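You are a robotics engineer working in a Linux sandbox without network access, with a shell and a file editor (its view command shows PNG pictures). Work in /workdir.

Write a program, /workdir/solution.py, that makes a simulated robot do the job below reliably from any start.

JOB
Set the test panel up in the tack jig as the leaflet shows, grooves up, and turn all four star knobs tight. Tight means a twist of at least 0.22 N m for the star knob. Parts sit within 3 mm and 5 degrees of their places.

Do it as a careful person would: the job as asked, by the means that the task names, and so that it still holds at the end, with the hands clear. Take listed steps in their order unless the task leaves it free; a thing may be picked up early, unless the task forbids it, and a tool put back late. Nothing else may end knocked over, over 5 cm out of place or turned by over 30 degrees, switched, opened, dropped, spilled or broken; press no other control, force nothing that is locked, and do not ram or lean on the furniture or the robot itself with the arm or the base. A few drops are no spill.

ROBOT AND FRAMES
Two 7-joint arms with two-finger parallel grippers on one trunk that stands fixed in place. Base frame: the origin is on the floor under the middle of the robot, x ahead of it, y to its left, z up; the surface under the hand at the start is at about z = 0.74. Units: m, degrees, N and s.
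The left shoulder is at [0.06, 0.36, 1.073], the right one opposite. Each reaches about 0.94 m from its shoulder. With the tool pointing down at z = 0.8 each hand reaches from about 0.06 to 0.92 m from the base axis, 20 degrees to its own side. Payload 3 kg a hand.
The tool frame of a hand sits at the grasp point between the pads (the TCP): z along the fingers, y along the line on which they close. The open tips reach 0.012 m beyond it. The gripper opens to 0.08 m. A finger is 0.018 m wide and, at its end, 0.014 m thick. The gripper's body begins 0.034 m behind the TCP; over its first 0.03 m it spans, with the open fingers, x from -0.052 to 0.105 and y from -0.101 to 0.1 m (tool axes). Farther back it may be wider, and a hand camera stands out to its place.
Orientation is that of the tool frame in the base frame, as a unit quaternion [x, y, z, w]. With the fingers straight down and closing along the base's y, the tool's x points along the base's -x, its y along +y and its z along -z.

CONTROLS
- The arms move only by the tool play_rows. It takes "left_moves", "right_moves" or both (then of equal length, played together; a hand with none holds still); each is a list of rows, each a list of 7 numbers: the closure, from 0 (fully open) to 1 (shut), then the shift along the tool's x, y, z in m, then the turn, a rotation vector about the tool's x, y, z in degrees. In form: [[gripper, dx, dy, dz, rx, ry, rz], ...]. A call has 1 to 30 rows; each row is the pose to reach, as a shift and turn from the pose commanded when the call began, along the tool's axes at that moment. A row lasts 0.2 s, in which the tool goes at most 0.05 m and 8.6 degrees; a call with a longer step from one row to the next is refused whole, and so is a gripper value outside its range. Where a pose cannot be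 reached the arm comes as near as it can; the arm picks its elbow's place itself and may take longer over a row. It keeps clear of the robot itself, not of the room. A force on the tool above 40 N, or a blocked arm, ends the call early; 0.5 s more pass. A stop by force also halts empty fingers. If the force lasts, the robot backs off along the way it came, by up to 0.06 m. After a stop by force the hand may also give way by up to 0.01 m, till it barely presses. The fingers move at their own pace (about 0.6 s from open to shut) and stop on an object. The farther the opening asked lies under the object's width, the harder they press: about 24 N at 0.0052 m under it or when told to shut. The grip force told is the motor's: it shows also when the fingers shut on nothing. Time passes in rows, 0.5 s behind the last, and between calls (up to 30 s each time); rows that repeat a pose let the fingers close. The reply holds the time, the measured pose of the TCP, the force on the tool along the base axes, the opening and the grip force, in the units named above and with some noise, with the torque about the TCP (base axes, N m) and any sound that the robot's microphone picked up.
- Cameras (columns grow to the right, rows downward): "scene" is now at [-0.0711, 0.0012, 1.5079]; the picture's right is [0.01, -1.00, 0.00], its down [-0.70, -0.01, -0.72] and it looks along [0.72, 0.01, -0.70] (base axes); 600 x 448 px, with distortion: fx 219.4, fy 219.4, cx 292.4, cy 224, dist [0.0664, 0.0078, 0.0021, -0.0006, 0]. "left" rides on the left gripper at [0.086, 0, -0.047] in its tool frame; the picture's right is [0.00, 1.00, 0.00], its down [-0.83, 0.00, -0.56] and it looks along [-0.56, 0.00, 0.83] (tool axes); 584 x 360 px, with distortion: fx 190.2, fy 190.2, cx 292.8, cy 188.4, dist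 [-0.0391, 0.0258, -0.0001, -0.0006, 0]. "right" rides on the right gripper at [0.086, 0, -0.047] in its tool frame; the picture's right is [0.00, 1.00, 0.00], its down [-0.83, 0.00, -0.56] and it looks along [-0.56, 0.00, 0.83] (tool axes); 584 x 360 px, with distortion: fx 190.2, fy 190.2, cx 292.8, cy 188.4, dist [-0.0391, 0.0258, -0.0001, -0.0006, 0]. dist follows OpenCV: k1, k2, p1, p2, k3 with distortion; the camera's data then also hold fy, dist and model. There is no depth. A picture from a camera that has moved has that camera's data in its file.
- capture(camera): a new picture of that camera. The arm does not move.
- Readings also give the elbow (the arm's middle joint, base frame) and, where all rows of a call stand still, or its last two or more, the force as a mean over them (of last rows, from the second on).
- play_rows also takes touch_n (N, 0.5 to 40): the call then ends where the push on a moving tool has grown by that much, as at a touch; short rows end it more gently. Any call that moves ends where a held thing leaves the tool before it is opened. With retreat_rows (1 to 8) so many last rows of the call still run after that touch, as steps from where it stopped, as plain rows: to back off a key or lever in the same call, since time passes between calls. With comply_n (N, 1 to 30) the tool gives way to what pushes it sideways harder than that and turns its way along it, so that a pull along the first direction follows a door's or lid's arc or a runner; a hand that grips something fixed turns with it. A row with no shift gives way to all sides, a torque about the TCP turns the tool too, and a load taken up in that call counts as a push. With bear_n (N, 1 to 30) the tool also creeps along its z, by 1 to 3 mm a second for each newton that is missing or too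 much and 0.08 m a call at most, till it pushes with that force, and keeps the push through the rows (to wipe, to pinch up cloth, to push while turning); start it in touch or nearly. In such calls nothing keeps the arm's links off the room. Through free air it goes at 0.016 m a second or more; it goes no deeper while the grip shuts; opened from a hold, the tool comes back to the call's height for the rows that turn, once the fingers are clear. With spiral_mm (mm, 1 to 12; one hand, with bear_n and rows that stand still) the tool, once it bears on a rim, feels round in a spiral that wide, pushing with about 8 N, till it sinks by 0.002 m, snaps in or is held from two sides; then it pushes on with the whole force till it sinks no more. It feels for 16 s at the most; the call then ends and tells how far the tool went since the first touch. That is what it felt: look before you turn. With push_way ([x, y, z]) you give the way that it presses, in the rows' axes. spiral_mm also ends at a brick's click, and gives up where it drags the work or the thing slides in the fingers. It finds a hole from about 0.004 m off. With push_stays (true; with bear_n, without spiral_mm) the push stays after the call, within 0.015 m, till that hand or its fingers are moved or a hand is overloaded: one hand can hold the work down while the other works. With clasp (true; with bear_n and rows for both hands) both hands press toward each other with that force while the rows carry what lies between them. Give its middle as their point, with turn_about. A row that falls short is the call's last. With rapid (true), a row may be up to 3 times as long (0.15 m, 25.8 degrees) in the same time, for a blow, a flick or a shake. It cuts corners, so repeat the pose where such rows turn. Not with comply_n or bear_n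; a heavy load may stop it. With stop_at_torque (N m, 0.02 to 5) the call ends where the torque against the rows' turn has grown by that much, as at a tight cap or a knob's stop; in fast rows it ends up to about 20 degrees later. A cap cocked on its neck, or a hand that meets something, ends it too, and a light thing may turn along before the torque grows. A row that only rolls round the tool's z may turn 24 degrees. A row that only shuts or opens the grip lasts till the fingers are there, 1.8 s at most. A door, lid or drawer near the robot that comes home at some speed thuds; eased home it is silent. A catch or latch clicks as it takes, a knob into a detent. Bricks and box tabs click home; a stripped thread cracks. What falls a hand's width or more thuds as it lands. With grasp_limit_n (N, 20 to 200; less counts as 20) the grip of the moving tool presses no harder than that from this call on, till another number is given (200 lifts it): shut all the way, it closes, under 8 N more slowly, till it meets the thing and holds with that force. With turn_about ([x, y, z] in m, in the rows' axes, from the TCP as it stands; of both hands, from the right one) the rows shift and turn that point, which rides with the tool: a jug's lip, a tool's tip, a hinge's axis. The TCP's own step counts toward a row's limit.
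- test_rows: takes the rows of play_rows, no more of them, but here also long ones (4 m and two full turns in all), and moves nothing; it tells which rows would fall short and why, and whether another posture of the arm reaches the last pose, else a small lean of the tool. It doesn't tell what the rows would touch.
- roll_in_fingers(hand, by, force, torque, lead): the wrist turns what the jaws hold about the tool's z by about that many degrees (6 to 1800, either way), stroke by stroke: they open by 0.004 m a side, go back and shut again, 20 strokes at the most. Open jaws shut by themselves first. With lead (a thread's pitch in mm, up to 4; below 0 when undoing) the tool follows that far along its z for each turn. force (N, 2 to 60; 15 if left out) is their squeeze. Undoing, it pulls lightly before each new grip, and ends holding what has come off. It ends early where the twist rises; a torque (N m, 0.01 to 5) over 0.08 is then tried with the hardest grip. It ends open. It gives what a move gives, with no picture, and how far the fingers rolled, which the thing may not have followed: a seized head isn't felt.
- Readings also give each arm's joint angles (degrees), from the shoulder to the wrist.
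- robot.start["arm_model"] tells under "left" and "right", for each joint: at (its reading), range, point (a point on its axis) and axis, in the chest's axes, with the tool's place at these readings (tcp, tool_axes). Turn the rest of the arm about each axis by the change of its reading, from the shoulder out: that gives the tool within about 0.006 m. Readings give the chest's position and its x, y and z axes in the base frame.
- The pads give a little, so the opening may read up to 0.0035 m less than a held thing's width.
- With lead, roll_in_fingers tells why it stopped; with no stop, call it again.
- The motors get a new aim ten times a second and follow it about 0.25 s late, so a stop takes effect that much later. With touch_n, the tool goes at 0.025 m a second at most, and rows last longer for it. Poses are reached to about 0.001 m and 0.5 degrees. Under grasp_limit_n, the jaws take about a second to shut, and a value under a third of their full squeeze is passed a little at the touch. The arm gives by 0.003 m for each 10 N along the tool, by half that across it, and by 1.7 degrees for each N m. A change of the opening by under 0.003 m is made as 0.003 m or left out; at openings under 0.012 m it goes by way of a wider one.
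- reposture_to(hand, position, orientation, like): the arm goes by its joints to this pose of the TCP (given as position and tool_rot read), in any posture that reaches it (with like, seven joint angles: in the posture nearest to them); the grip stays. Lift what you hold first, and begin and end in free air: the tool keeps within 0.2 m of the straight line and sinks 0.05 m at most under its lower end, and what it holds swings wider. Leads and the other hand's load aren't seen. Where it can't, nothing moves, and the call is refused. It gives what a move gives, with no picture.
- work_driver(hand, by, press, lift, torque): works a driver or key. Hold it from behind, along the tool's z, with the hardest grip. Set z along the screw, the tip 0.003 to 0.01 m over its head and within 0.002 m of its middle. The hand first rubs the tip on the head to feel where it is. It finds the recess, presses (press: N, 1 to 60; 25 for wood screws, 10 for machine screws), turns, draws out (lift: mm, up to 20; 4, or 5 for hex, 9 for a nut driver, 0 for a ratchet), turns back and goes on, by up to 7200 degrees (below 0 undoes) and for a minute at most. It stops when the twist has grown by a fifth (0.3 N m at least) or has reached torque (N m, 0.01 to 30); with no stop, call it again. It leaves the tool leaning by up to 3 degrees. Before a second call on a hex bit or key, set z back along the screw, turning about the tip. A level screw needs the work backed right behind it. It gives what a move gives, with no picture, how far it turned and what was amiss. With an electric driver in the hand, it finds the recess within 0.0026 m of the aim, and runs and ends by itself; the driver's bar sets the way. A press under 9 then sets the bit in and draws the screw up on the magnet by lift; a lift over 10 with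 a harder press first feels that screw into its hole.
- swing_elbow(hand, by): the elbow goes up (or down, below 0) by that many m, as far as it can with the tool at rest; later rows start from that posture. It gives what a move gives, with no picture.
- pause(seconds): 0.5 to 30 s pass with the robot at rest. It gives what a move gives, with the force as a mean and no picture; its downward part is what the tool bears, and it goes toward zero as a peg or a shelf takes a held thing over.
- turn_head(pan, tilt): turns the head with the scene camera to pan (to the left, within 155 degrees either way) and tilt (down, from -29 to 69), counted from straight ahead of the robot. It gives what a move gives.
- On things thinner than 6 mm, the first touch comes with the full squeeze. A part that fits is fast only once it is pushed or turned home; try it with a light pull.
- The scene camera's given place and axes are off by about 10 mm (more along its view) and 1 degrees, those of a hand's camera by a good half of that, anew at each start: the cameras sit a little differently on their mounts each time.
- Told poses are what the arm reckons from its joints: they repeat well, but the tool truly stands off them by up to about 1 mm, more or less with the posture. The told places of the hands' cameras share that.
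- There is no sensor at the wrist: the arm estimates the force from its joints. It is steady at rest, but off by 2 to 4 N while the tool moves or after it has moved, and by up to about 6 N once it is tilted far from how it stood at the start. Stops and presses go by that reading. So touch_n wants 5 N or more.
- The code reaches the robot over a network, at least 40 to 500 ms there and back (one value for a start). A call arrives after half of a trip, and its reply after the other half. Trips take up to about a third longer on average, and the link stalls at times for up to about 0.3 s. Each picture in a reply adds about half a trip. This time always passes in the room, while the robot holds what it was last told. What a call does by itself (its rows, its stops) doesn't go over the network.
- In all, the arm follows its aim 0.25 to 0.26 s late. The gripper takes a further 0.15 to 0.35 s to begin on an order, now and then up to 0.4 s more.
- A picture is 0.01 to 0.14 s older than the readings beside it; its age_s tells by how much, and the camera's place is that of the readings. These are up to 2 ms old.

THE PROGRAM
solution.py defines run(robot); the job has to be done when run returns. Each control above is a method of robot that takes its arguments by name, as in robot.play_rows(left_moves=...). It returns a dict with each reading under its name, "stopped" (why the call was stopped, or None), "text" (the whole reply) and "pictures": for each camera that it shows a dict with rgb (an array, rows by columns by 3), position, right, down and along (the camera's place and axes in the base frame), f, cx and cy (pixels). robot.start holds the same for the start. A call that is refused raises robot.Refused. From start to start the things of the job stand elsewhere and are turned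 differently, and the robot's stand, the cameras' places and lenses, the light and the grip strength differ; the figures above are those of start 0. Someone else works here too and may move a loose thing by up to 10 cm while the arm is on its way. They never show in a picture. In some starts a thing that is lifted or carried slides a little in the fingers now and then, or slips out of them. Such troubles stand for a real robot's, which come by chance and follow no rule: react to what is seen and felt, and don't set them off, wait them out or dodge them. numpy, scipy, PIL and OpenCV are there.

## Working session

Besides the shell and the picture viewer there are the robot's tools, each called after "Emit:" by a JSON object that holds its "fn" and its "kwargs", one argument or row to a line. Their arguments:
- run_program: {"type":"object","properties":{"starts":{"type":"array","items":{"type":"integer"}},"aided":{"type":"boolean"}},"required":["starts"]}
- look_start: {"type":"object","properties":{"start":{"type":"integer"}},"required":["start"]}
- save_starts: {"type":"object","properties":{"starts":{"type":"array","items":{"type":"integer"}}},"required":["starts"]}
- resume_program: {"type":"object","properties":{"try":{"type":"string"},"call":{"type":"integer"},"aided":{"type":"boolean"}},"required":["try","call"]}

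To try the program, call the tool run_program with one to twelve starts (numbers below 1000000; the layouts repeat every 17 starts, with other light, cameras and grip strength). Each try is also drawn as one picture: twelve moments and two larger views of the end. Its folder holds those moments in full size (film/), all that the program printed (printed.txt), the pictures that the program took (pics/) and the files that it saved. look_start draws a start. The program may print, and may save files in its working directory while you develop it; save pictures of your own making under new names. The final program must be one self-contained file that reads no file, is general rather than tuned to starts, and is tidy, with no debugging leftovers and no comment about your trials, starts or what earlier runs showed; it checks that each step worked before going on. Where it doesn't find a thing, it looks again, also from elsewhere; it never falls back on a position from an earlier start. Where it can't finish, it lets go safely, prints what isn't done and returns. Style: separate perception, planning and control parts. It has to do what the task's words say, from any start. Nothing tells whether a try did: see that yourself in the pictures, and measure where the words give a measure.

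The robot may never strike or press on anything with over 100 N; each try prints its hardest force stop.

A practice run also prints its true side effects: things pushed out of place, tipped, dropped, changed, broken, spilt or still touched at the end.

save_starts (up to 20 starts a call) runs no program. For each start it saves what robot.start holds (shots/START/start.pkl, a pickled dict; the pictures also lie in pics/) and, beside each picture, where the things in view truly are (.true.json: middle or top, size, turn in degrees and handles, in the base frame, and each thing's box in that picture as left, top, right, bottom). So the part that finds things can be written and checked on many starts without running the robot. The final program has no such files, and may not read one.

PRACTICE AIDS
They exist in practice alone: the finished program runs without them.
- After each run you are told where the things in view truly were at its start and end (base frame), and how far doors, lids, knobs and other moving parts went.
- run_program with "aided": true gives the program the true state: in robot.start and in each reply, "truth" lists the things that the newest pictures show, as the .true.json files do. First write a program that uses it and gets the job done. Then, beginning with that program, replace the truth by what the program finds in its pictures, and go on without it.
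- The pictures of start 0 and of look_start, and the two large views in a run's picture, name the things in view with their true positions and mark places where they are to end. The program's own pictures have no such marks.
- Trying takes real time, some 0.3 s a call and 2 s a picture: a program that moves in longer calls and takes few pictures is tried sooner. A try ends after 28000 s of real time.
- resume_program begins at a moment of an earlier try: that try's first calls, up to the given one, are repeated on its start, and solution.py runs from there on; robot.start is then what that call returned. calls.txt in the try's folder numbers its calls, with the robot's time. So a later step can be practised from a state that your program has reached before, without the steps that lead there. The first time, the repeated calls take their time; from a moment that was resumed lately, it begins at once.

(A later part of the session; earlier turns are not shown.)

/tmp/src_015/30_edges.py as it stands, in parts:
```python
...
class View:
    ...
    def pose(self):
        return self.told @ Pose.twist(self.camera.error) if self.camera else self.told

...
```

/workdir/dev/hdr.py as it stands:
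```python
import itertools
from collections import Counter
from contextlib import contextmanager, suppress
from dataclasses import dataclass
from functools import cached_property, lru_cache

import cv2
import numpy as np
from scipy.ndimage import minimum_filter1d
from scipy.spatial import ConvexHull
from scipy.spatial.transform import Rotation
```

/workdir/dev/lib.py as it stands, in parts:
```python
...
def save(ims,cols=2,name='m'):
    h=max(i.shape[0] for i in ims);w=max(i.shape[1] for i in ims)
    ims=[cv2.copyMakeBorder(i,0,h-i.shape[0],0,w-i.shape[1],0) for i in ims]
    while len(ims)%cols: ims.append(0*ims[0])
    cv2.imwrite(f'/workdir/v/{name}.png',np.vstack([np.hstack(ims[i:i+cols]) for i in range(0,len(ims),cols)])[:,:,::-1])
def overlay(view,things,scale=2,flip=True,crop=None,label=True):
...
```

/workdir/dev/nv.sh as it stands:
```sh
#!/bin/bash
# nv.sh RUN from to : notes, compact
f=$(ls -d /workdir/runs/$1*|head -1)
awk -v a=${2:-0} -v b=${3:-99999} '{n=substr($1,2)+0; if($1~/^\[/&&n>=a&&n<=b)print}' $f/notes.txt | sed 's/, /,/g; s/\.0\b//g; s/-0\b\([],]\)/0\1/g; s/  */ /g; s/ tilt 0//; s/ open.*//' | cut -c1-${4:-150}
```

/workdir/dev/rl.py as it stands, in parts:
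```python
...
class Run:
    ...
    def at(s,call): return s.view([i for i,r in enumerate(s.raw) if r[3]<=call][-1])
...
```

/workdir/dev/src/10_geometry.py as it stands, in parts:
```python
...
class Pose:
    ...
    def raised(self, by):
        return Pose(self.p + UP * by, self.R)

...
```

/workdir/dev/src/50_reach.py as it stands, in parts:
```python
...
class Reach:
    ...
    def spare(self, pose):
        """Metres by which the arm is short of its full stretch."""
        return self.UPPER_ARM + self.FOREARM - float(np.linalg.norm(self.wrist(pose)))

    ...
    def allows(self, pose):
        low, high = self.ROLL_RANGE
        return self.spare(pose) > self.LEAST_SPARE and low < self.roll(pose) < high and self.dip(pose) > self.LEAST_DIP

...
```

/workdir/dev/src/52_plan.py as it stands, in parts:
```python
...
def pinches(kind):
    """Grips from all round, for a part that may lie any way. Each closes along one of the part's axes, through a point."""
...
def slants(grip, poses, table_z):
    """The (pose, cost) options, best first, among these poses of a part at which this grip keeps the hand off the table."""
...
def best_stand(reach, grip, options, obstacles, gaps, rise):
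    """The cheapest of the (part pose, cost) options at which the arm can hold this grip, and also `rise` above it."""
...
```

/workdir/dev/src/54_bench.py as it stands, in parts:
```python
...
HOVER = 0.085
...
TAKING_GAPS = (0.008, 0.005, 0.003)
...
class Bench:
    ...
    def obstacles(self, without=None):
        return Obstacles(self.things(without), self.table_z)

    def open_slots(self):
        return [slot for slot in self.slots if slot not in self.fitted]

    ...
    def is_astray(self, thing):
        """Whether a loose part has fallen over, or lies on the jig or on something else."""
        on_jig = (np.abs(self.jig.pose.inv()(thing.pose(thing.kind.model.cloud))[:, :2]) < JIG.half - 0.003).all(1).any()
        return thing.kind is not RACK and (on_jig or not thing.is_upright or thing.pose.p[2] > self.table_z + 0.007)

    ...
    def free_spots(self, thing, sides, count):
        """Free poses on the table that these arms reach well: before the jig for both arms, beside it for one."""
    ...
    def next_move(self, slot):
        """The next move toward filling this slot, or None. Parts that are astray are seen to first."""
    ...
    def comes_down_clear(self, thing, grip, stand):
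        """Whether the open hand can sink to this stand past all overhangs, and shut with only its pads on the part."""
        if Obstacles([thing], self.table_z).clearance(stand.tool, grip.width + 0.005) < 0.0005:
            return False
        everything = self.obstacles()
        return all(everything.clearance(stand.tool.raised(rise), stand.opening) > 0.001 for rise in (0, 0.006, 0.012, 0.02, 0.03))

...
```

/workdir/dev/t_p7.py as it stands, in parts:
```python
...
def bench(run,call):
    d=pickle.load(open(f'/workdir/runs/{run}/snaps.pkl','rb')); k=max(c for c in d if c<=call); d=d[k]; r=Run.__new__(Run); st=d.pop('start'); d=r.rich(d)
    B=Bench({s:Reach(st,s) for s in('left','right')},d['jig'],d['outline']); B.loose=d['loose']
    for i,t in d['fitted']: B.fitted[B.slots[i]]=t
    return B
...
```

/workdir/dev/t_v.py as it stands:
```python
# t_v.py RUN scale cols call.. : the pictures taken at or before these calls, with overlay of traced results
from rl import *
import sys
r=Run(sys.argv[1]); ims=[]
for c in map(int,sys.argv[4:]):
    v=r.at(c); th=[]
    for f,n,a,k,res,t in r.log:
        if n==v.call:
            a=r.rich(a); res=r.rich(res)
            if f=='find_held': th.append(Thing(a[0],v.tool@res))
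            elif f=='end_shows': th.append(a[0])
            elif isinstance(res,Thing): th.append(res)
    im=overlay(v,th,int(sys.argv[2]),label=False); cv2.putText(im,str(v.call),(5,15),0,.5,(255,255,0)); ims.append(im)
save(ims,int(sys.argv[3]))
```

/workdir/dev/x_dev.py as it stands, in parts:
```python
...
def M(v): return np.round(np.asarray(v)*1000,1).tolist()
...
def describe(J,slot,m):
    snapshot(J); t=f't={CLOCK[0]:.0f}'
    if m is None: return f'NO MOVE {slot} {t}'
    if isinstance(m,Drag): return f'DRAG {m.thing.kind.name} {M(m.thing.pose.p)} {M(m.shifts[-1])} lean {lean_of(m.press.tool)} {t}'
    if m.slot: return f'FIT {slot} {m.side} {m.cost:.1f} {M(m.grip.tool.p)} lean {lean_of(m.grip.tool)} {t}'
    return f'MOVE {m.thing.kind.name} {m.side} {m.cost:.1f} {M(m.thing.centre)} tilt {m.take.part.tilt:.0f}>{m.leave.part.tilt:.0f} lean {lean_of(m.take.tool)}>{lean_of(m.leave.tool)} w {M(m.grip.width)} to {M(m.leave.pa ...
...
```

Emit:
{"fn": "run_program", "kwargs": {
  "starts": [53,54,55,56],
  "aided": true
}}

```text
start 53: the program ran to its end; ended at 1680 s after 579 calls; force stops 2, the hardest at 44 N; side effects: none; picture: runs/031_start53/film.png
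truly, at the start (base frame, m): stop pin middle [0.765, -0.187, 0.77], turned -85.0 degrees; stop pin middle [0.77, -0.239, 0.77], turned -85.0 degrees; stop pin middle [0.774, -0.291, 0.77], turned -85.0 degrees; stop pin middle [0.778, -0.343, 0.77], turned -85.0 degrees; backing bar middle [0.583, 0.382, 0.747], turned -85.0 degrees; sill plank middle [0.931, 0.276, 0.759], turned -90.0 degrees; clamp bar middle [0.833, -0.241, 0.746], turned -91.0 degrees; backing bar middle [0.636, 0.269, 0.747], turned -100.0 degrees; sill plank middle [0.712, 0.32, 0.759], turned 92.0 degrees; clamp bar middle [0.881, -0.284, 0.746], turned -92.0 degrees; middle plank middle [0.82, 0.334, 0.751], turned -114.0 degrees; run-off tab middle [0.594, -0.13, 0.758], turned -102.0 degrees; run-off tab middle [0.575, -0.226, 0.758], turned -82.0 degrees; run-off tab middle [0.605, -0.298, 0.758], turned -101.0 degrees; run-off tab middle [0.735, -0.427, 0.758], turned -99.0 degrees; star knob middle [0.593, -0.054, 0.753], turned -26.0 degrees
truly, at the end (base frame, m): stop pin middle [0.839, 0.1, 0.768], turned -104.0 degrees; stop pin middle [0.671, 0.1, 0.768], turned 36.0 degrees; stop pin middle [0.84, 0.001, 0.785], turned 36.0 degrees; stop pin middle [0.677, -0.401, 0.765], turned 25.0 degrees; sill plank middle [0.801, 0.051, 0.794], turned -90.0 degrees; clamp bar middle [0.833, -0.241, 0.746], turned -91.0 degrees; sill plank middle [0.707, 0.05, 0.794], turned 90.0 degrees; clamp bar middle [0.881, -0.284, 0.746], turned -92.0 degrees; middle plank middle [0.754, 0.049, 0.786], turned -90.0 degrees; run-off tab middle [0.777, 0.146, 0.778], turned 90.0 degrees; run-off tab middle [0.733, 0.146, 0.778], turned -90.0 degrees; run-off tab middle [0.733, -0.046, 0.778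], turned -90.0 degrees; run-off tab middle [0.777, -0.046, 0.778], turned 90.0 degrees; star knob middle [0.576, -0.046, 0.753], turned -27.0 degrees; star knob middle [0.662, -0.211, 0.753], turned -25.0 degrees; star knob middle [0.7, -0.307, 0.753], turned 5.0 degrees
Setback: the run-off tab slipped out of the fingers
Setback: the run-off tab slipped out of the fingers
Setback: the run-off tab slipped out of the fingers
Setback: the stop pin slipped out of the fingers
Setback: the stop pin slipped out of the fingers
Setback: the far right stop pin doesn't sit right
Setback: the right arm didn't get where it was to go
Setback: the right arm didn't get where it was to go
Giving up: the far right stop pin couldn't be fitted
Not done: the far right stop pin isn't fitted; the near right stop pin isn't fitted; the far clamp bar isn't fitted; the near clamp bar isn't fitted; the far left star knob isn't fitted; the near left star knob isn't fitted; the far right star knob isn't fitted; the near right star knob isn't fitted; the far left star knob isn't tight; the near left star knob isn't tight; the far right star knob isn't tight; the near right star knob isn't tight

start 54: the program ran to its end; ended at 303 s after 119 calls; force stops 0; side effects: none; picture: runs/031_start54/film.png
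truly, at the start (base frame, m): stop pin middle [0.766, -0.166, 0.77], turned -98.0 degrees; stop pin middle [0.758, -0.217, 0.77], turned -98.0 degrees; stop pin middle [0.75, -0.268, 0.77], turned -98.0 degrees; stop pin middle [0.743, -0.32, 0.77], turned -98.0 degrees; backing bar middle [0.578, 0.382, 0.747], turned -91.0 degrees; sill plank middle [0.908, 0.366, 0.759], turned -71.0 degrees; clamp bar middle [0.837, -0.245, 0.746], turned -85.0 degrees; backing bar middle [0.626, 0.324, 0.747], turned -90.0 degrees; sill plank middle [0.684, 0.289, 0.759], turned 92.0 degrees; clamp bar middle [0.906, -0.254, 0.746], turned -81.0 degrees; middle plank middle [0.787, 0.326, 0.751], turned -94.0 degrees; run-off tab middle [0.606, -0.169, 0.758], turned -94.0 degrees; run-off tab middle [0.617, -0.237, 0.758], turned -105.0 degrees; run-off tab middle [0.605, -0.308, 0.758], turned -66.0 degrees; run-off tab middle [0.713, -0.413, 0.758], turned -66.0 degrees; star knob middle [0.661, -0.158, 0.753], turned 6.0 degrees
truly, at the end (base frame, m): stop pin middle [0.766, -0.166, 0.77], turned -98.0 degrees; stop pin middle [0.758, -0.217, 0.77], turned -98.0 degrees; stop pin middle [0.75, -0.268, 0.77], turned -98.0 degrees; stop pin middle [0.743, -0.32, 0.77], turned -98.0 degrees; backing bar middle [0.607, 0.213, 0.757], turned -12.0 degrees; sill plank middle [0.908, 0.366, 0.759], turned -71.0 degrees; clamp bar middle [0.837, -0.245, 0.746], turned -85.0 degrees; backing bar middle [0.782, 0.05, 0.767], turned 90.0 degrees; sill plank middle [0.685, 0.293, 0.759], turned 92.0 degrees; clamp bar middle [0.906, -0.254, 0.746], turned -81.0 degrees; middle plank middle [0.787, 0.326, 0.751], turned -94.0 degrees; run-off tab middle [0.606, -0.169, 0.758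], turned -94.0 degrees; run-off tab middle [0.617, -0.237, 0.758], turned -105.0 degrees; run-off tab middle [0.605, -0.308, 0.758], turned -66.0 degrees; run-off tab middle [0.713, -0.413, 0.758], turned -66.0 degrees; star knob middle [0.661, -0.158, 0.753], turned 6.0 degrees
Setback: the backing bar slipped out of the fingers
Setback: the backing bar slipped out of the fingers
Giving up: the near backing bar couldn't be fitted
Not done: the near backing bar isn't fitted; the far left run-off tab isn't fitted; the near left run-off tab isn't fitted; the far right run-off tab isn't fitted; the near right run-off tab isn't fitted; the middle plank isn't fitted; the near sill plank isn't fitted; the far sill plank isn't fitted; the far left stop pin isn't fitted; the near left stop pin isn't fitted; the far right stop pin isn't fitted; the near right stop pin isn't fitted; the far clamp bar isn't fitted; the near clamp bar isn't fitted; the far left star knob isn't fitted; the near left star knob isn't fitted; the far right star knob isn't fitted; the near right star knob isn't fitted; the far left star knob isn't tight; the near left star knob isn't tight; the far right star knob isn't tight; the near right star knob isn't tight

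start 55: the program ran to its end; ended at 1788 s after 622 calls; force stops 0; side effects: none; picture: runs/031_start55/film.png
truly, at the start (base frame, m): stop pin middle [0.746, -0.221, 0.77], turned -79.0 degrees; stop pin middle [0.756, -0.272, 0.77], turned -79.0 degrees; stop pin middle [0.766, -0.323, 0.77], turned -79.0 degrees; stop pin middle [0.776, -0.374, 0.77], turned -79.0 degrees; backing bar middle [0.588, 0.227, 0.747], turned -81.0 degrees; sill plank middle [0.91, 0.359, 0.759], turned -65.0 degrees; clamp bar middle [0.833, -0.274, 0.746], turned -87.0 degrees; backing bar middle [0.639, 0.363, 0.747], turned -91.0 degrees; sill plank middle [0.702, 0.331, 0.759], turned 99.0 degrees; clamp bar middle [0.884, -0.275, 0.746], turned -89.0 degrees; middle plank middle [0.789, 0.38, 0.751], turned -87.0 degrees; run-off tab middle [0.577, -0.099, 0.758], turned -124.0 degrees; run-off tab middle [0.569, -0.157, 0.758], turned -99.0 degrees; run-off tab middle [0.578, -0.222, 0.758], turned -78.0 degrees; run-off tab middle [0.583, -0.33, 0.758], turned -68.0 degrees; star knob middle [0.69, -0.138, 0.753], turned -16.0 degrees
truly, at the end (base frame, m): stop pin middle [0.839, 0.1, 0.768], turned -61.0 degrees; stop pin middle [0.67, 0.1, 0.768], turned 52.0 degrees; stop pin middle [0.671, 0.0, 0.768], turned 40.0 degrees; stop pin middle [0.84, 0.0, 0.768], turned 44.0 degrees; sill plank middle [0.802, 0.05, 0.794], turned -90.0 degrees; clamp bar middle [0.771, -0.166, 0.759], turned -60.0 degrees; sill plank middle [0.707, 0.05, 0.794], turned 90.0 degrees; clamp bar middle [0.816, 0.051, 0.819], turned -90.0 degrees; middle plank middle [0.754, 0.051, 0.786], turned -90.0 degrees; run-off tab middle [0.733, 0.146, 0.778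], turned -90.0 degrees; run-off tab middle [0.733, -0.045, 0.778], turned 90.0 degrees; run-off tab middle [0.777, 0.146, 0.778], turned -90.0 degrees; run-off tab middle [0.777, -0.046, 0.778], turned 90.0 degrees; star knob middle [0.599, -0.311, 0.753], turned 120.0 degrees; star knob middle [0.649, -0.208, 0.753], turned -19.0 degrees; star knob middle [0.675, -0.303, 0.753], turned 20.0 degrees
Setback: the backing bar slipped out of the fingers
Setback: the backing bar slipped out of the fingers
Setback: the backing bar slipped out of the fingers
Setback: the backing bar slipped out of the fingers
Setback: the run-off tab slipped out of the fingers
Setback: the stop pin slipped out of the fingers
Setback: the stop pin slipped out of the fingers
Setback: the clamp bar slipped out of the fingers
Setback: the clamp bar slipped out of the fingers
Giving up: the near clamp bar couldn't be fitted
Not done: the near clamp bar isn't fitted; the far left star knob isn't fitted; the near left star knob isn't fitted; the far right star knob isn't fitted; the near right star knob isn't fitted; the far left star knob isn't tight; the near left star knob isn't tight; the far right star knob isn't tight; the near right star knob isn't tight

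start 56: the program ran to its end; ended at 2291 s after 851 calls; force stops 0; side effects: none; picture: runs/031_start56/film.png
truly, at the start (base frame, m): stop pin middle [0.763, -0.164, 0.77], turned -97.0 degrees; stop pin middle [0.756, -0.216, 0.77], turned -97.0 degrees; stop pin middle [0.75, -0.267, 0.77], turned -97.0 degrees; stop pin middle [0.743, -0.319, 0.77], turned -97.0 degrees; backing bar middle [0.574, 0.374, 0.747], turned -80.0 degrees; sill plank middle [0.883, 0.335, 0.759], turned -81.0 degrees; clamp bar middle [0.841, -0.236, 0.746], turned -87.0 degrees; backing bar middle [0.64, 0.369, 0.747], turned -96.0 degrees; sill plank middle [0.703, 0.34, 0.759], turned 91.0 degrees; clamp bar middle [0.913, -0.196, 0.746], turned -101.0 degrees; middle plank middle [0.783, 0.291, 0.751], turned -97.0 degrees; run-off tab middle [0.614, -0.168, 0.758], turned -74.0 degrees; run-off tab middle [0.62, -0.233, 0.758], turned -101.0 degrees; run-off tab middle [0.622, -0.285, 0.758], turned -101.0 degrees; run-off tab middle [0.692, -0.424, 0.758], turned -60.0 degrees; star knob middle [0.595, -0.108, 0.753], turned 19.0 degrees
truly, at the end (base frame, m): stop pin middle [0.763, -0.164, 0.77], turned -97.0 degrees; stop pin middle [0.756, -0.216, 0.77], turned -97.0 degrees; stop pin middle [0.75, -0.267, 0.77], turned -97.0 degrees; stop pin middle [0.743, -0.319, 0.77], turned -97.0 degrees; backing bar middle [0.782, 0.051, 0.77], turned -90.0 degrees; sill plank middle [0.806, 0.051, 0.797], turned -90.0 degrees; clamp bar middle [0.841, -0.236, 0.746], turned -87.0 degrees; sill plank middle [0.703, 0.05, 0.794], turned 91.0 degrees; clamp bar middle [0.913, -0.196, 0.746], turned -101.0 degrees; middle plank middle [0.752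, 0.051, 0.789], turned 90.0 degrees; run-off tab middle [0.777, 0.146, 0.778], turned -90.0 degrees; run-off tab middle [0.733, 0.146, 0.778], turned 90.0 degrees; run-off tab middle [0.733, -0.046, 0.778], turned -90.0 degrees; run-off tab middle [0.777, -0.046, 0.778], turned -90.0 degrees; star knob middle [0.595, -0.108, 0.753], turned 19.0 degrees; star knob middle [0.689, 0.501, 0.753], turned 150.0 degrees
Setback: the backing bar slipped out of the fingers
Setback: the backing bar slipped out of the fingers
Setback: the backing bar slipped out of the fingers
Setback: the run-off tab slipped out of the fingers
Setback: the far sill plank doesn't sit right
Not found: middle plank
Setback: the fingers didn't get down beside the sill plank
Setback: the fingers didn't get down beside the sill plank
Setback: the fingers didn't get down beside the sill plank
Not found: backing bar
Setback: the fingers didn't get down beside the sill plank
Setback: the fingers didn't get down beside the sill plank
Setback: the fingers didn't get down beside the sill plank
Setback: the fingers didn't get down beside the sill plank
Setback: the fingers didn't get down beside the sill plank
Setback: the fingers didn't get down beside the sill plank
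Setback: the fingers didn't get down beside the sill plank
Setback: the fingers didn't get down beside the sill plank
Setback: the fingers didn't get down beside the sill plank
Setback: the fingers didn't get down beside the sill plank
Setback: the fingers didn't get down beside the sill plank
Setback: the fingers didn't get down beside the sill plank
Giving up: the far backing bar couldn't be fitted
Not done: the far backing bar isn't fitted; the middle plank isn't fitted; the near sill plank isn't fitted; the far sill plank isn't fitted; the far left stop pin isn't fitted; the near left stop pin isn't fitted; the far right stop pin isn't fitted; the near right stop pin isn't fitted; the far clamp bar isn't fitted; the near clamp bar isn't fitted; the far left star knob isn't fitted; the near left star knob isn't fitted; the far right star knob isn't fitted; the near right star knob isn't fitted; the far left star knob isn't tight; the near left star knob isn't tight; the far right star knob isn't tight; the near right star knob isn't tight
```

```bash
cd /workdir/dev; cat > nq.sh <<'E'
#!/bin/bash
./nv.sh $1 ${2:-0} ${3:-99999} ${4:-125} | grep -v " sits \| review \| slide \| sight \| held \| lower \|set down"
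E
chmod +x nq.sh; ./nq.sh 031_start54 50; echo; ./nq.sh 031_start55 560; python t_v.py 031_start54 1 2 113 115 117 119
```

```text
[53] search backing bar [587.7,314.6,781.7] at [575.2,316.4,746.6] 0 0.53 true [-0.2,-0.4,0.4] yaw -0.1
[53] FIT the far backing bar left 0.5 [0,0.7,15.9] lean 10 t=113
[61] DROP backing bar [603.6,209.6,797.8] 0
[62] SETBACK the backing bar slipped out of the fingers
[70] search backing bar [604.5,209.7,789.1] at [607.2,213,756.7] 29 0.49 true [-0.2,0,0.3] yaw 1.4 tilt 30
[70] DRAG backing bar [626.2,324.4,739.1] [-24,0.1,0] lean 0 t=159
[78] dragged 0.66 [-3.8,0.2,0] [0,0,0]
[78] FIT the far backing bar left 0.5 [0,0.7,15.9] lean 10 t=188
[93] NO MOVE the near backing bar t=223
[101] search backing bar [607.2,213,756.7] at [607.2,213,756.7] 29 0.48 true [-0.2,0,0.3] yaw 1.4 tilt 30
[101] NO MOVE the near backing bar t=242
[109] search backing bar [607.2,213,756.7] at [607.2,213,756.7] 29 0.49 true [-0.2,0,0.3] yaw 1.4 tilt 30
[109] NO MOVE the near backing bar t=266
[117] search backing bar [607.2,213,756.7] at [607.2,213,756.7] 29 0.5 true [-0.2,0,0.3] yaw 1.4 tilt 30

[566] firm [1.1,0.7,0.3] [-3.9 1.6 1.9]
[569] DRAG clamp bar [711.5,-124.3,739.9] [91.5,-45.1,0] lean 24 t=1588
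[577] dragged 0.91 [-0.9,2.7,0] [0,0,2.7]
[577] FIT the near clamp bar right 1.9 [0,1.3,16] lean 16 t=1636
[587] DROP clamp bar [760.3,-170.5,823.3] 0
[588] SETBACK the clamp bar slipped out of the fingers
[596] search clamp bar [760.4,-171.3,813.4] at [770.7,-166.8,759.6] 8 0.59 true [0.3,0.8,-0.6] yaw 0.5 tilt 7
[596] NO MOVE the near clamp bar t=1688
[604] search clamp bar [770.7,-166.8,759.6] at [770.7,-166.8,759.6] 8 0.58 true [0.3,0.8,-0.6] yaw 0.5 tilt 7
[604] NO MOVE the near clamp bar t=1718
[612] search clamp bar [770.7,-166.8,759.6] at [770.7,-166.8,759.6] 8 0.58 true [0.3,0.8,-0.6] yaw 0.5 tilt 7
[612] NO MOVE the near clamp bar t=1742
[620] search clamp bar [770.7,-166.8,759.6] at [770.7,-166.8,759.6] 8 0.58 true [0.3,0.8,-0.6] yaw 0.5 tilt 7
```

View /workdir/v/m.png

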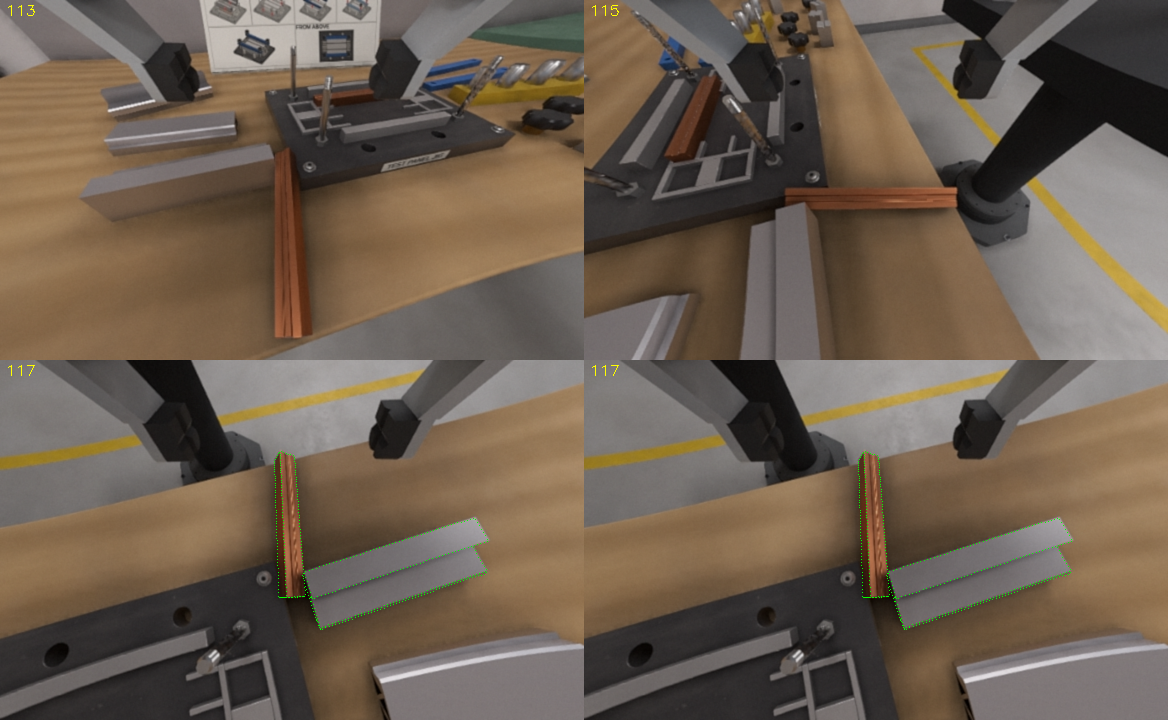

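```bash
cd /workdir/dev; ./nq.sh 031_start53 380 9999 135; echo; ./nq.sh 031_start56 60 420 120; python - <<'E'
from rl import *
ims=[]
for run,calls in (('031_start55',(616,620)),('031_start53',(560,575))):
    r=Run(run)
    for c in calls: ims.append(overlay(r.at(c),[],1,label=False))
save(ims,2)
E
```

```text
[382] SETBACK the far right stop pin doesn't sit right
[391] search stop pin [839.3,0.6,769.4] at [839.1,0.7,785.1] 11 0.21 true [0.9,0.3,-0.1] yaw 7.3 tilt 11
[391] MOVE stop pin right 0.1 [777.4,-342.7,769.4]>0 lean 0>0 w 22 to [676.5,-400,739.9] t=940
[404] MOVE stop pin right 0 [677,-400.5,765.4]>0 lean 0>0 w 22 to [676.5,-400,739.9] t=999
[411] DROP stop pin [676.6,-400.8,786.2] 0.0211
[412] SHORT [-2.3,0,-8.1] 0
[413] SHORT [-0.3,-1,-6.9] 0
[419] SETBACK the right arm didn't get where it was to go
[427] search stop pin [681,-400,765.4] at [681,-400,765.4] 0 0.2 true [0,0,-0.4] yaw 7.8
[435] closer stop pin [681,-400,765.4] at [681,-400,765.4] 0 0.19 true [0,0,-0.4] yaw 7.8
[435] MOVE stop pin right 0 [681,-400,765.4]>0 lean 0>0 w 22 to [676.5,-400,739.9] t=1097
[446] MOVE stop pin right 0 [676.9,-399.5,765.4]>0 lean 0>0 w 22 to [676.5,-400,739.9] t=1148
[457] MOVE stop pin right 0 [676.9,-400.3,765.4]>0 lean 0>0 w 22 to [676.5,-400,739.9] t=1195
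[468] MOVE stop pin right 0 [677,-400.2,765.4]>0 lean 0>0 w 22 to [676.5,-400,739.9] t=1242
[479] MOVE stop pin right 0 [677.3,-400.1,765.4]>0 lean 0>0 w 22 to [676.5,-400,739.9] t=1288
[490] MOVE stop pin right 0 [677,-399.7,765.4]>0 lean 0>0 w 22 to [676.5,-400,739.9] t=1335
[501] MOVE stop pin right 0 [677,-400,765.4]>0 lean 0>0 w 22 to [676.5,-400,739.9] t=1382
[508] DROP stop pin [676,-400.1,786.3] 0.0211
[509] SHORT [-0.7,-0.2,-7.7] 0
[510] SHORT [-2.1,-0.8,-6.9] 0
[512] DROP stop pin [679.8,-399.1,782.8] 0.0211
[512] SHORT regripped [-2.9,-0.9,-4.2] 1
[518] SETBACK the right arm didn't get where it was to go
[526] search stop pin [677.2,-400.8,765.4] at [673,-401.4,765.4] 0 0.16 true [0,-0.6,-0.4] yaw -7.4
[534] closer stop pin [673,-401.4,765.4] at [673,-401.4,765.4] 0 0.17 true [0,-0.6,-0.4] yaw -7.4
[534] MOVE stop pin right 0 [673,-401.4,765.4]>0 lean 0>0 w 22 to [676.5,-400,739.9] t=1478
[545] MOVE stop pin right 0 [676.8,-399.9,765.4]>0 lean 0>0 w 22 to [676.5,-400,739.9] t=1530
[556] MOVE stop pin right 0 [676.9,-400,765.4]>0 lean 0>0 w 22 to [676.5,-400,739.9] t=1577
[567] MOVE stop pin right 0 [676.8,-400.7,765.4]>0 lean 0>0 w 22 to [676.5,-400,739.9] t=1623

[68] DROP backing bar [613.9,96.1,787.7] 0
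[69] SETBACK the backing bar slipped out of the fingers
[77] search backing bar [613.7,95.6,778.8] at [608.2,116.3,747] 0 0.54 true [0.8,-0.3,0] yaw -0.4
[77] FIT the far backing bar left 0.8 [0,0.7,15.9] lean 10 t=172
[85] DROP backing bar [694.7,82.6,815.4] 0
[86] SETBACK the backing bar slipped out of the fingers
[94] search backing bar [695.6,82.5,807.4] at [694.2,94.8,782] 0 0.56 true [0.8,0.2,0] yaw 0.1
[94] FIT the far backing bar left 0.5 [0,1.1,16.5] lean 16 t=220
[108] FIT the near backing bar left 3.4 [0,11.6,17] lean 22 t=256
[123] FIT the far left run-off tab left 0.2 [0.6,0,35.4] lean 10 t=286
[136] FIT the near left run-off tab left 1.3 [1.2,0,36.4] lean 20 t=314
[150] FIT the far right run-off tab right 0.1 [0.6,0,35.4] lean 10 t=345
[159] DROP run-off tab [709.8,-216.3,838] 0
[160] SETBACK the run-off tab slipped out of the fingers
[168] search run-off tab [709.4,-214.7,820.8] at [696.4,-195.5,752.5] 90 0.49 true [0.6,-0.5,0.5] yaw -0.1 tilt 90
[168] search star knob [709.4,-214.7,820.8] at [688.1,-282.3,752.5] 0 0.38 true [-93.1,174.3,0.5] yaw -11.6
[176] closer star knob [688.1,-282.3,752.5] at [687.9,-282.3,752.5] 0 0.41 true [-92.9,174.3,0.5] yaw -12
[176] search star knob [709.4,-214.7,820.8] at [644.5,-141.6,757.5] 90 0.36 true [-49.5,33.6,-4.5] yaw 6.7
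[184] closer star knob [644.5,-141.6,757.5] at [644.5,-141.6,757.5] 90 0.32 true [-49.5,33.6,-4.5] yaw 6.7
[184] MOVE star knob left 1.5 [644.5,-141.6,757.5] tilt 90>53 lean 5>42 w 40 to [695.6,511.3,746.7] t=446
[205] search star knob [691.4,502.5,754.5] at [691.4,502.5,754.5] 53 0.3 true [-96.4,-610.5,-1.5] yaw 19
[205] MOVE star knob left 1.2 [691.4,502.5,754.5] tilt 53>0 lean 23>-30 w 40 to [689.2,500,739.5] t=509
[216] MOVE run-off tab right 4.3 [696.4,-195.5,752.5] tilt 90>90 lean -20>55 w 37 to [623,-384,757.4] t=538
[237] search run-off tab [613.8,-399.9,757.4] at [618.6,-403.1,754.5] 90 0.49 true [0.4,0.1,0.5] yaw -89.9 tilt 90
[237] MOVE run-off tab right 2.6 [618.6,-403.1,754.5] tilt 90>15 lean 40>-35 w 26 to [643.8,-400,743.4] t=590
[256] search run-off tab [643.4,-395.8,761.3] at [643,-402.5,758] 0 0.58 true [0,-0.5,0] yaw 0
[256] FIT the far right run-off tab right 0.1 [0.6,0,35.4] lean 10 t=641
[270] FIT the near right run-off tab right 0.1 [0.6,0,35.4] lean 10 t=673
[284] FIT the middle plank left 0.5 [0,0.8,15.9] lean 10 t=701
[298] firm [0.4,-0.6,2.3] [-1.5 3.5 10.5]
[301] FIT the near sill plank left 0 [14,0.6,37.4] lean 10 t=739
[317] DRAG sill plank [882.2,333.8,739.5] [-59.3,-9,0] lean 24 t=770
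[324] dragged 0.86 [-3.7,0,0] [0,0,0.2]
[324] FIT the far sill plank left 1.6 [14,1.4,38.5] lean 22 t=785
[338] firm [0.4,-0.5,3] [ 0.5 -0.2 6.7]
[352] SETBACK the far sill plank doesn't sit right
[360] search sill plank [801.4,50,793.5] at [975.9,122.2,768.2] 96 0 true [-170.9,-71.2,28.8] yaw -3.5 tilt 8
[368] search sill plank [623.9,50,759.5] at [803.9,50.9,797.1] 8 0.3 true [1.1,0.1,-0.1] yaw -0.3 tilt 8
[376] closer sill plank [803.9,50.9,797.1] at [803.9,50.9,797.1] 8 0.22 true [1.1,0.1,-0.1] yaw -0.3 tilt 8
[376] search middle plank [623.9,50,759.5] at [515.9,-85.8,769.3] 21 0 true [238.1,134.8,19.7] yaw -5.1 tilt 6
[384] search middle plank [824,280,759.5] at [987.4,197,767.2] 44 0 true [-233.4,-148,21.8] yaw -4.7 tilt 6
[394] search middle plank [823.8,-200,759.5] at [753.8,-21.1,809.3] 175 -0 true [0.2,70.1,-20.3] yaw 18.4 tilt 6
[404] search middle plank [624,280,759.5] at [529.9,91.1,782.3] 59 0 true [224.1,-42.1,6.7] yaw -3.5 tilt 6
[414] search middle plank [623.8,-200,759.5] at [517.5,-27.1,761.7] 53 0 true [236.5,76.1,27.3] yaw 0.2 tilt 6
```

View /workdir/v/m.png

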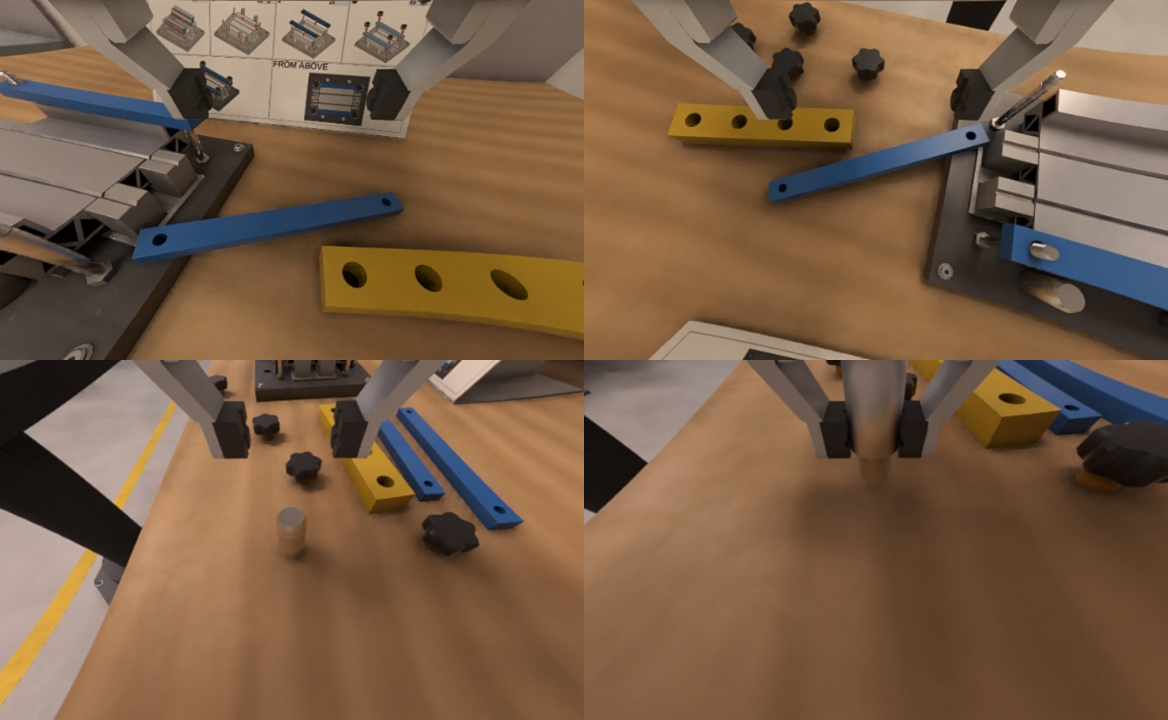

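```bash
cd /workdir/dev; ./nv.sh 031_start56 94 108 130; ./nv.sh 031_start56 160 300 130 | grep "far backing\|middle\|lower\|firm" | tail -12;  ./nv.sh 031_start53 355 382 130; cat > t_p9.py <<'E'
# why is there no tidy move
from t_p7 import *
def why(run,call):
    B=bench(run,call)
    for t in B.loose:
        if not B.is_astray(t): continue
        print(run,call,t.kind.name,M(t.centre),round(t.pose.tilt),np.round(t.pose.R[2],2))
        poses=[t.pose@s for s in t.kind.symmetries]; ob=B.obstacles(t); n=Counter()
        for g in pinches(t.kind):
            o=slants(g,poses,B.table_z)
            if not o: continue
            n['slant']+=1
            for side,r in B.reaches.items():
                if any(r.allows(p@g.tool) and r.spare((p@g.tool).raised(HOVER))>r.LEAST_SPARE for p,c in o): n['reach '+side]+=1
                s=best_stand(r,g,o,ob,TAKING_GAPS,HOVER)
                if s:
                    n['stand '+side]+=1
                    if B.comes_down_clear(t,g,s): n['clear '+side]+=1
        print(dict(n),{s:len(B.free_spots(t,(s,),6)) for s in B.reaches})
        t0=time.time(); print(describe(B.open_slots()[0],B.next_move(B.open_slots()[0])),round(time.time()-t0))
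if __name__=='__main__':
    for a in (('031_start55',596),('031_start53',391),('031_start54',93)): why(*a)
E
python t_p9.py
```

```text
[94] search backing bar [695.6,82.5,807.4] at [694.2,94.8,782] 0 0.56 true [0.8,0.2,0] yaw 0.1
[94] FIT the far backing bar left 0.5 [0,1.1,16.5] lean 16 t=220
[97] sight 0.92 [0.3,0.2,0] [0,0,0] true [0.8,0.6,0] yaw 0.1
[103] slide -0.1 0.85
[103] held [-0.2,0.9,-0.1] [0,0,0] true [1.2,0.1,0.6] yaw -0.1
[105] lower [0.2,-0.5,1.9] [ 0.9 1.3 -0.8]
[108] sits the far backing bar 1 0.86 [0.3,-0.1,0] [0,0,0.1] true [0,2,2.5] yaw 0 tilt 2
[108] FIT the near backing bar left 3.4 [0,11.6,17] lean 22 t=256
[267] lower [0.3,-0.3,-0.4] [0.6 0.6 0.5]
[281] lower [0.4,0,-0.4] [-0.3 1.1 5.3]
[284] FIT the middle plank left 0.5 [0,0.8,15.9] lean 10 t=701
[297] lower [0.3,-0.3,2.3] [-0.3 2.1 -0.8]
[298] firm [0.4,-0.6,2.3] [-1.5 3.5 10.5]
[359] review star knob 0.64 [-0.1,0.1,0] [0,0,-0.3]
[359] closer stop pin [829.9,-42.7,785.4] at [829.9,-42.7,785.4] 0 0.18 true [0.1,0.7,-0.4] yaw -7.4
[359] sits the far left run-off tab 4 0.76 [0.1,0.7,0] [0,0,0.3] true [0,0,-0.5] yaw 0
[359] sits the near left run-off tab 4 0.76 [0,-0.1,0] [0,0,-0.3] true [0,0,-0.5] yaw 0
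[359] sits the far right run-off tab 4 0.75 [0.5,-0.1,0] [0,0,-0.8] true [0,0,-0.5] yaw 0
[359] sits the near right run-off tab 4 0.77 [0.4,0,0] [0,0,0.4] true [0,0,-0.5] yaw 0
[359] sits the middle plank 4 0.81 [-0.8,-0.3,0] [0,0,0.5] true [-1,-1,0] yaw 0
[359] sits the far sill plank 4 0.61 [-1.2,0.8,0] [0,0,0.5] true [-1.5,1,0] yaw 0
[359] FIT the far right stop pin right 10.2 [-1.1,0,57.6] lean 24 t=866
[361] sight 0.68 [0.6,-0.6,0] [0,0,0] true [0.6,0,-0.4] yaw -7.4
[368] slide 9
[368] held [-3.6,0,8.2] [0,0,0] true [5.9,1.2,10.2] yaw 2.3 tilt 8
[370] lower [-0.2,0.4,-1.3] [ 1.5 3.7 -2.9]
[373] sits the far right stop pin 1 0.12 [-0.2,-1,0] [0,0,0] true [0.5,1,15.5] yaw 0 tilt 11
[381] sits the far right stop pin 4 0.09 [-1.3,-2,0] [0,0,0.1] true [0.5,1,15.5] yaw 0 tilt 11
[382] SETBACK the far right stop pin doesn't sit right
031_start55 596 clamp bar [770.7, -166.8, 759.6] 8 [0.08 0.11 0.99]
{'slant': 382, 'reach left': 44, 'reach right': 376, 'stand right': 222, 'clear right': 182} {'left': 6, 'right': 6}
NO MOVE the near clamp bar 1
031_start53 391 stop pin [839.1, 0.7, 785.1] 11 [0.06 0.17 0.98]
{'slant': 480, 'reach left': 316, 'reach right': 296} {'left': 6, 'right': 6}
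MOVE stop pin right 0.1 [777.4, -342.7, 769.4] tilt 0>0 lean 0>0 w 22.0 to [676.5, -400.0, 739.9] 48
031_start54 93 backing bar [607.2, 213.0, 756.7] 29 [0.47 0.09 0.88]
{} {'left': 6, 'right': 6}
NO MOVE the near backing bar 1
```

```bash
cd /workdir/dev; ls; wc -l src/*.py hdr.py; cat build.py
```

```text
base.py
build.py
cal.pkl
cal0.py
fitjig.py
geo.py
hdr.py
jig0.pkl
ld.py
lib.py
mont.py
nq.sh
nv.sh
odd.sh
old
rl.py
src
t_cal.py
t_col.py
t_d0.py
t_d1.py
t_d2.py
t_dbg.py
t_drop.py
t_f1.py
t_f2.py
t_f3.py
t_find.py
t_g1.py
t_g2.py
t_g3.py
t_g4.py
t_h0.py
t_h1.py
t_h2.py
t_h3.py
t_h4.py
t_h5.py
t_h6.py
t_h7.py
t_h8.py
t_id.py
t_ins.py
t_k1.py
t_k2.py
t_k3.py
t_m.py
t_mask.py
t_p2.py
t_p3.py
t_p4.py
t_p5.py
t_p6.py
t_p7.py
t_p8.py
t_p9.py
t_plan.py
t_r1.py
t_r2.py
t_r3.py
t_roll.py
t_s1.py
t_slot.py
t_tr.py
t_v.py
tv.sh
x_collect.py
x_dev.py
x_exp.py
x_stress.py
   254 src/10_geometry.py
   144 src/20_models.py
   203 src/30_edges.py
   257 src/40_finding.py
   274 src/45_search.py
    69 src/47_held.py
   101 src/50_reach.py
   250 src/52_plan.py
   324 src/54_bench.py
   186 src/60_arm.py
   173 src/65_scout.py
   369 src/70_work.py
    11 hdr.py
  2615 total
import sys,glob,os
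here=os.path.dirname(os.path.abspath(__file__))
parts=[open(here+'/doc.py').read().rstrip()+'\n\n' if os.path.exists(here+'/doc.py') else '',open(here+'/hdr.py').read().rstrip()]
s=parts[0]+parts[1]
for f in sorted(glob.glob(here+'/src/*.py'))+sys.argv[1:]: s+='\n\n\n'+open(f).read().strip()
open('/workdir/solution.py','w').write(s+'\n')
compile(s,'solution.py','exec')
```

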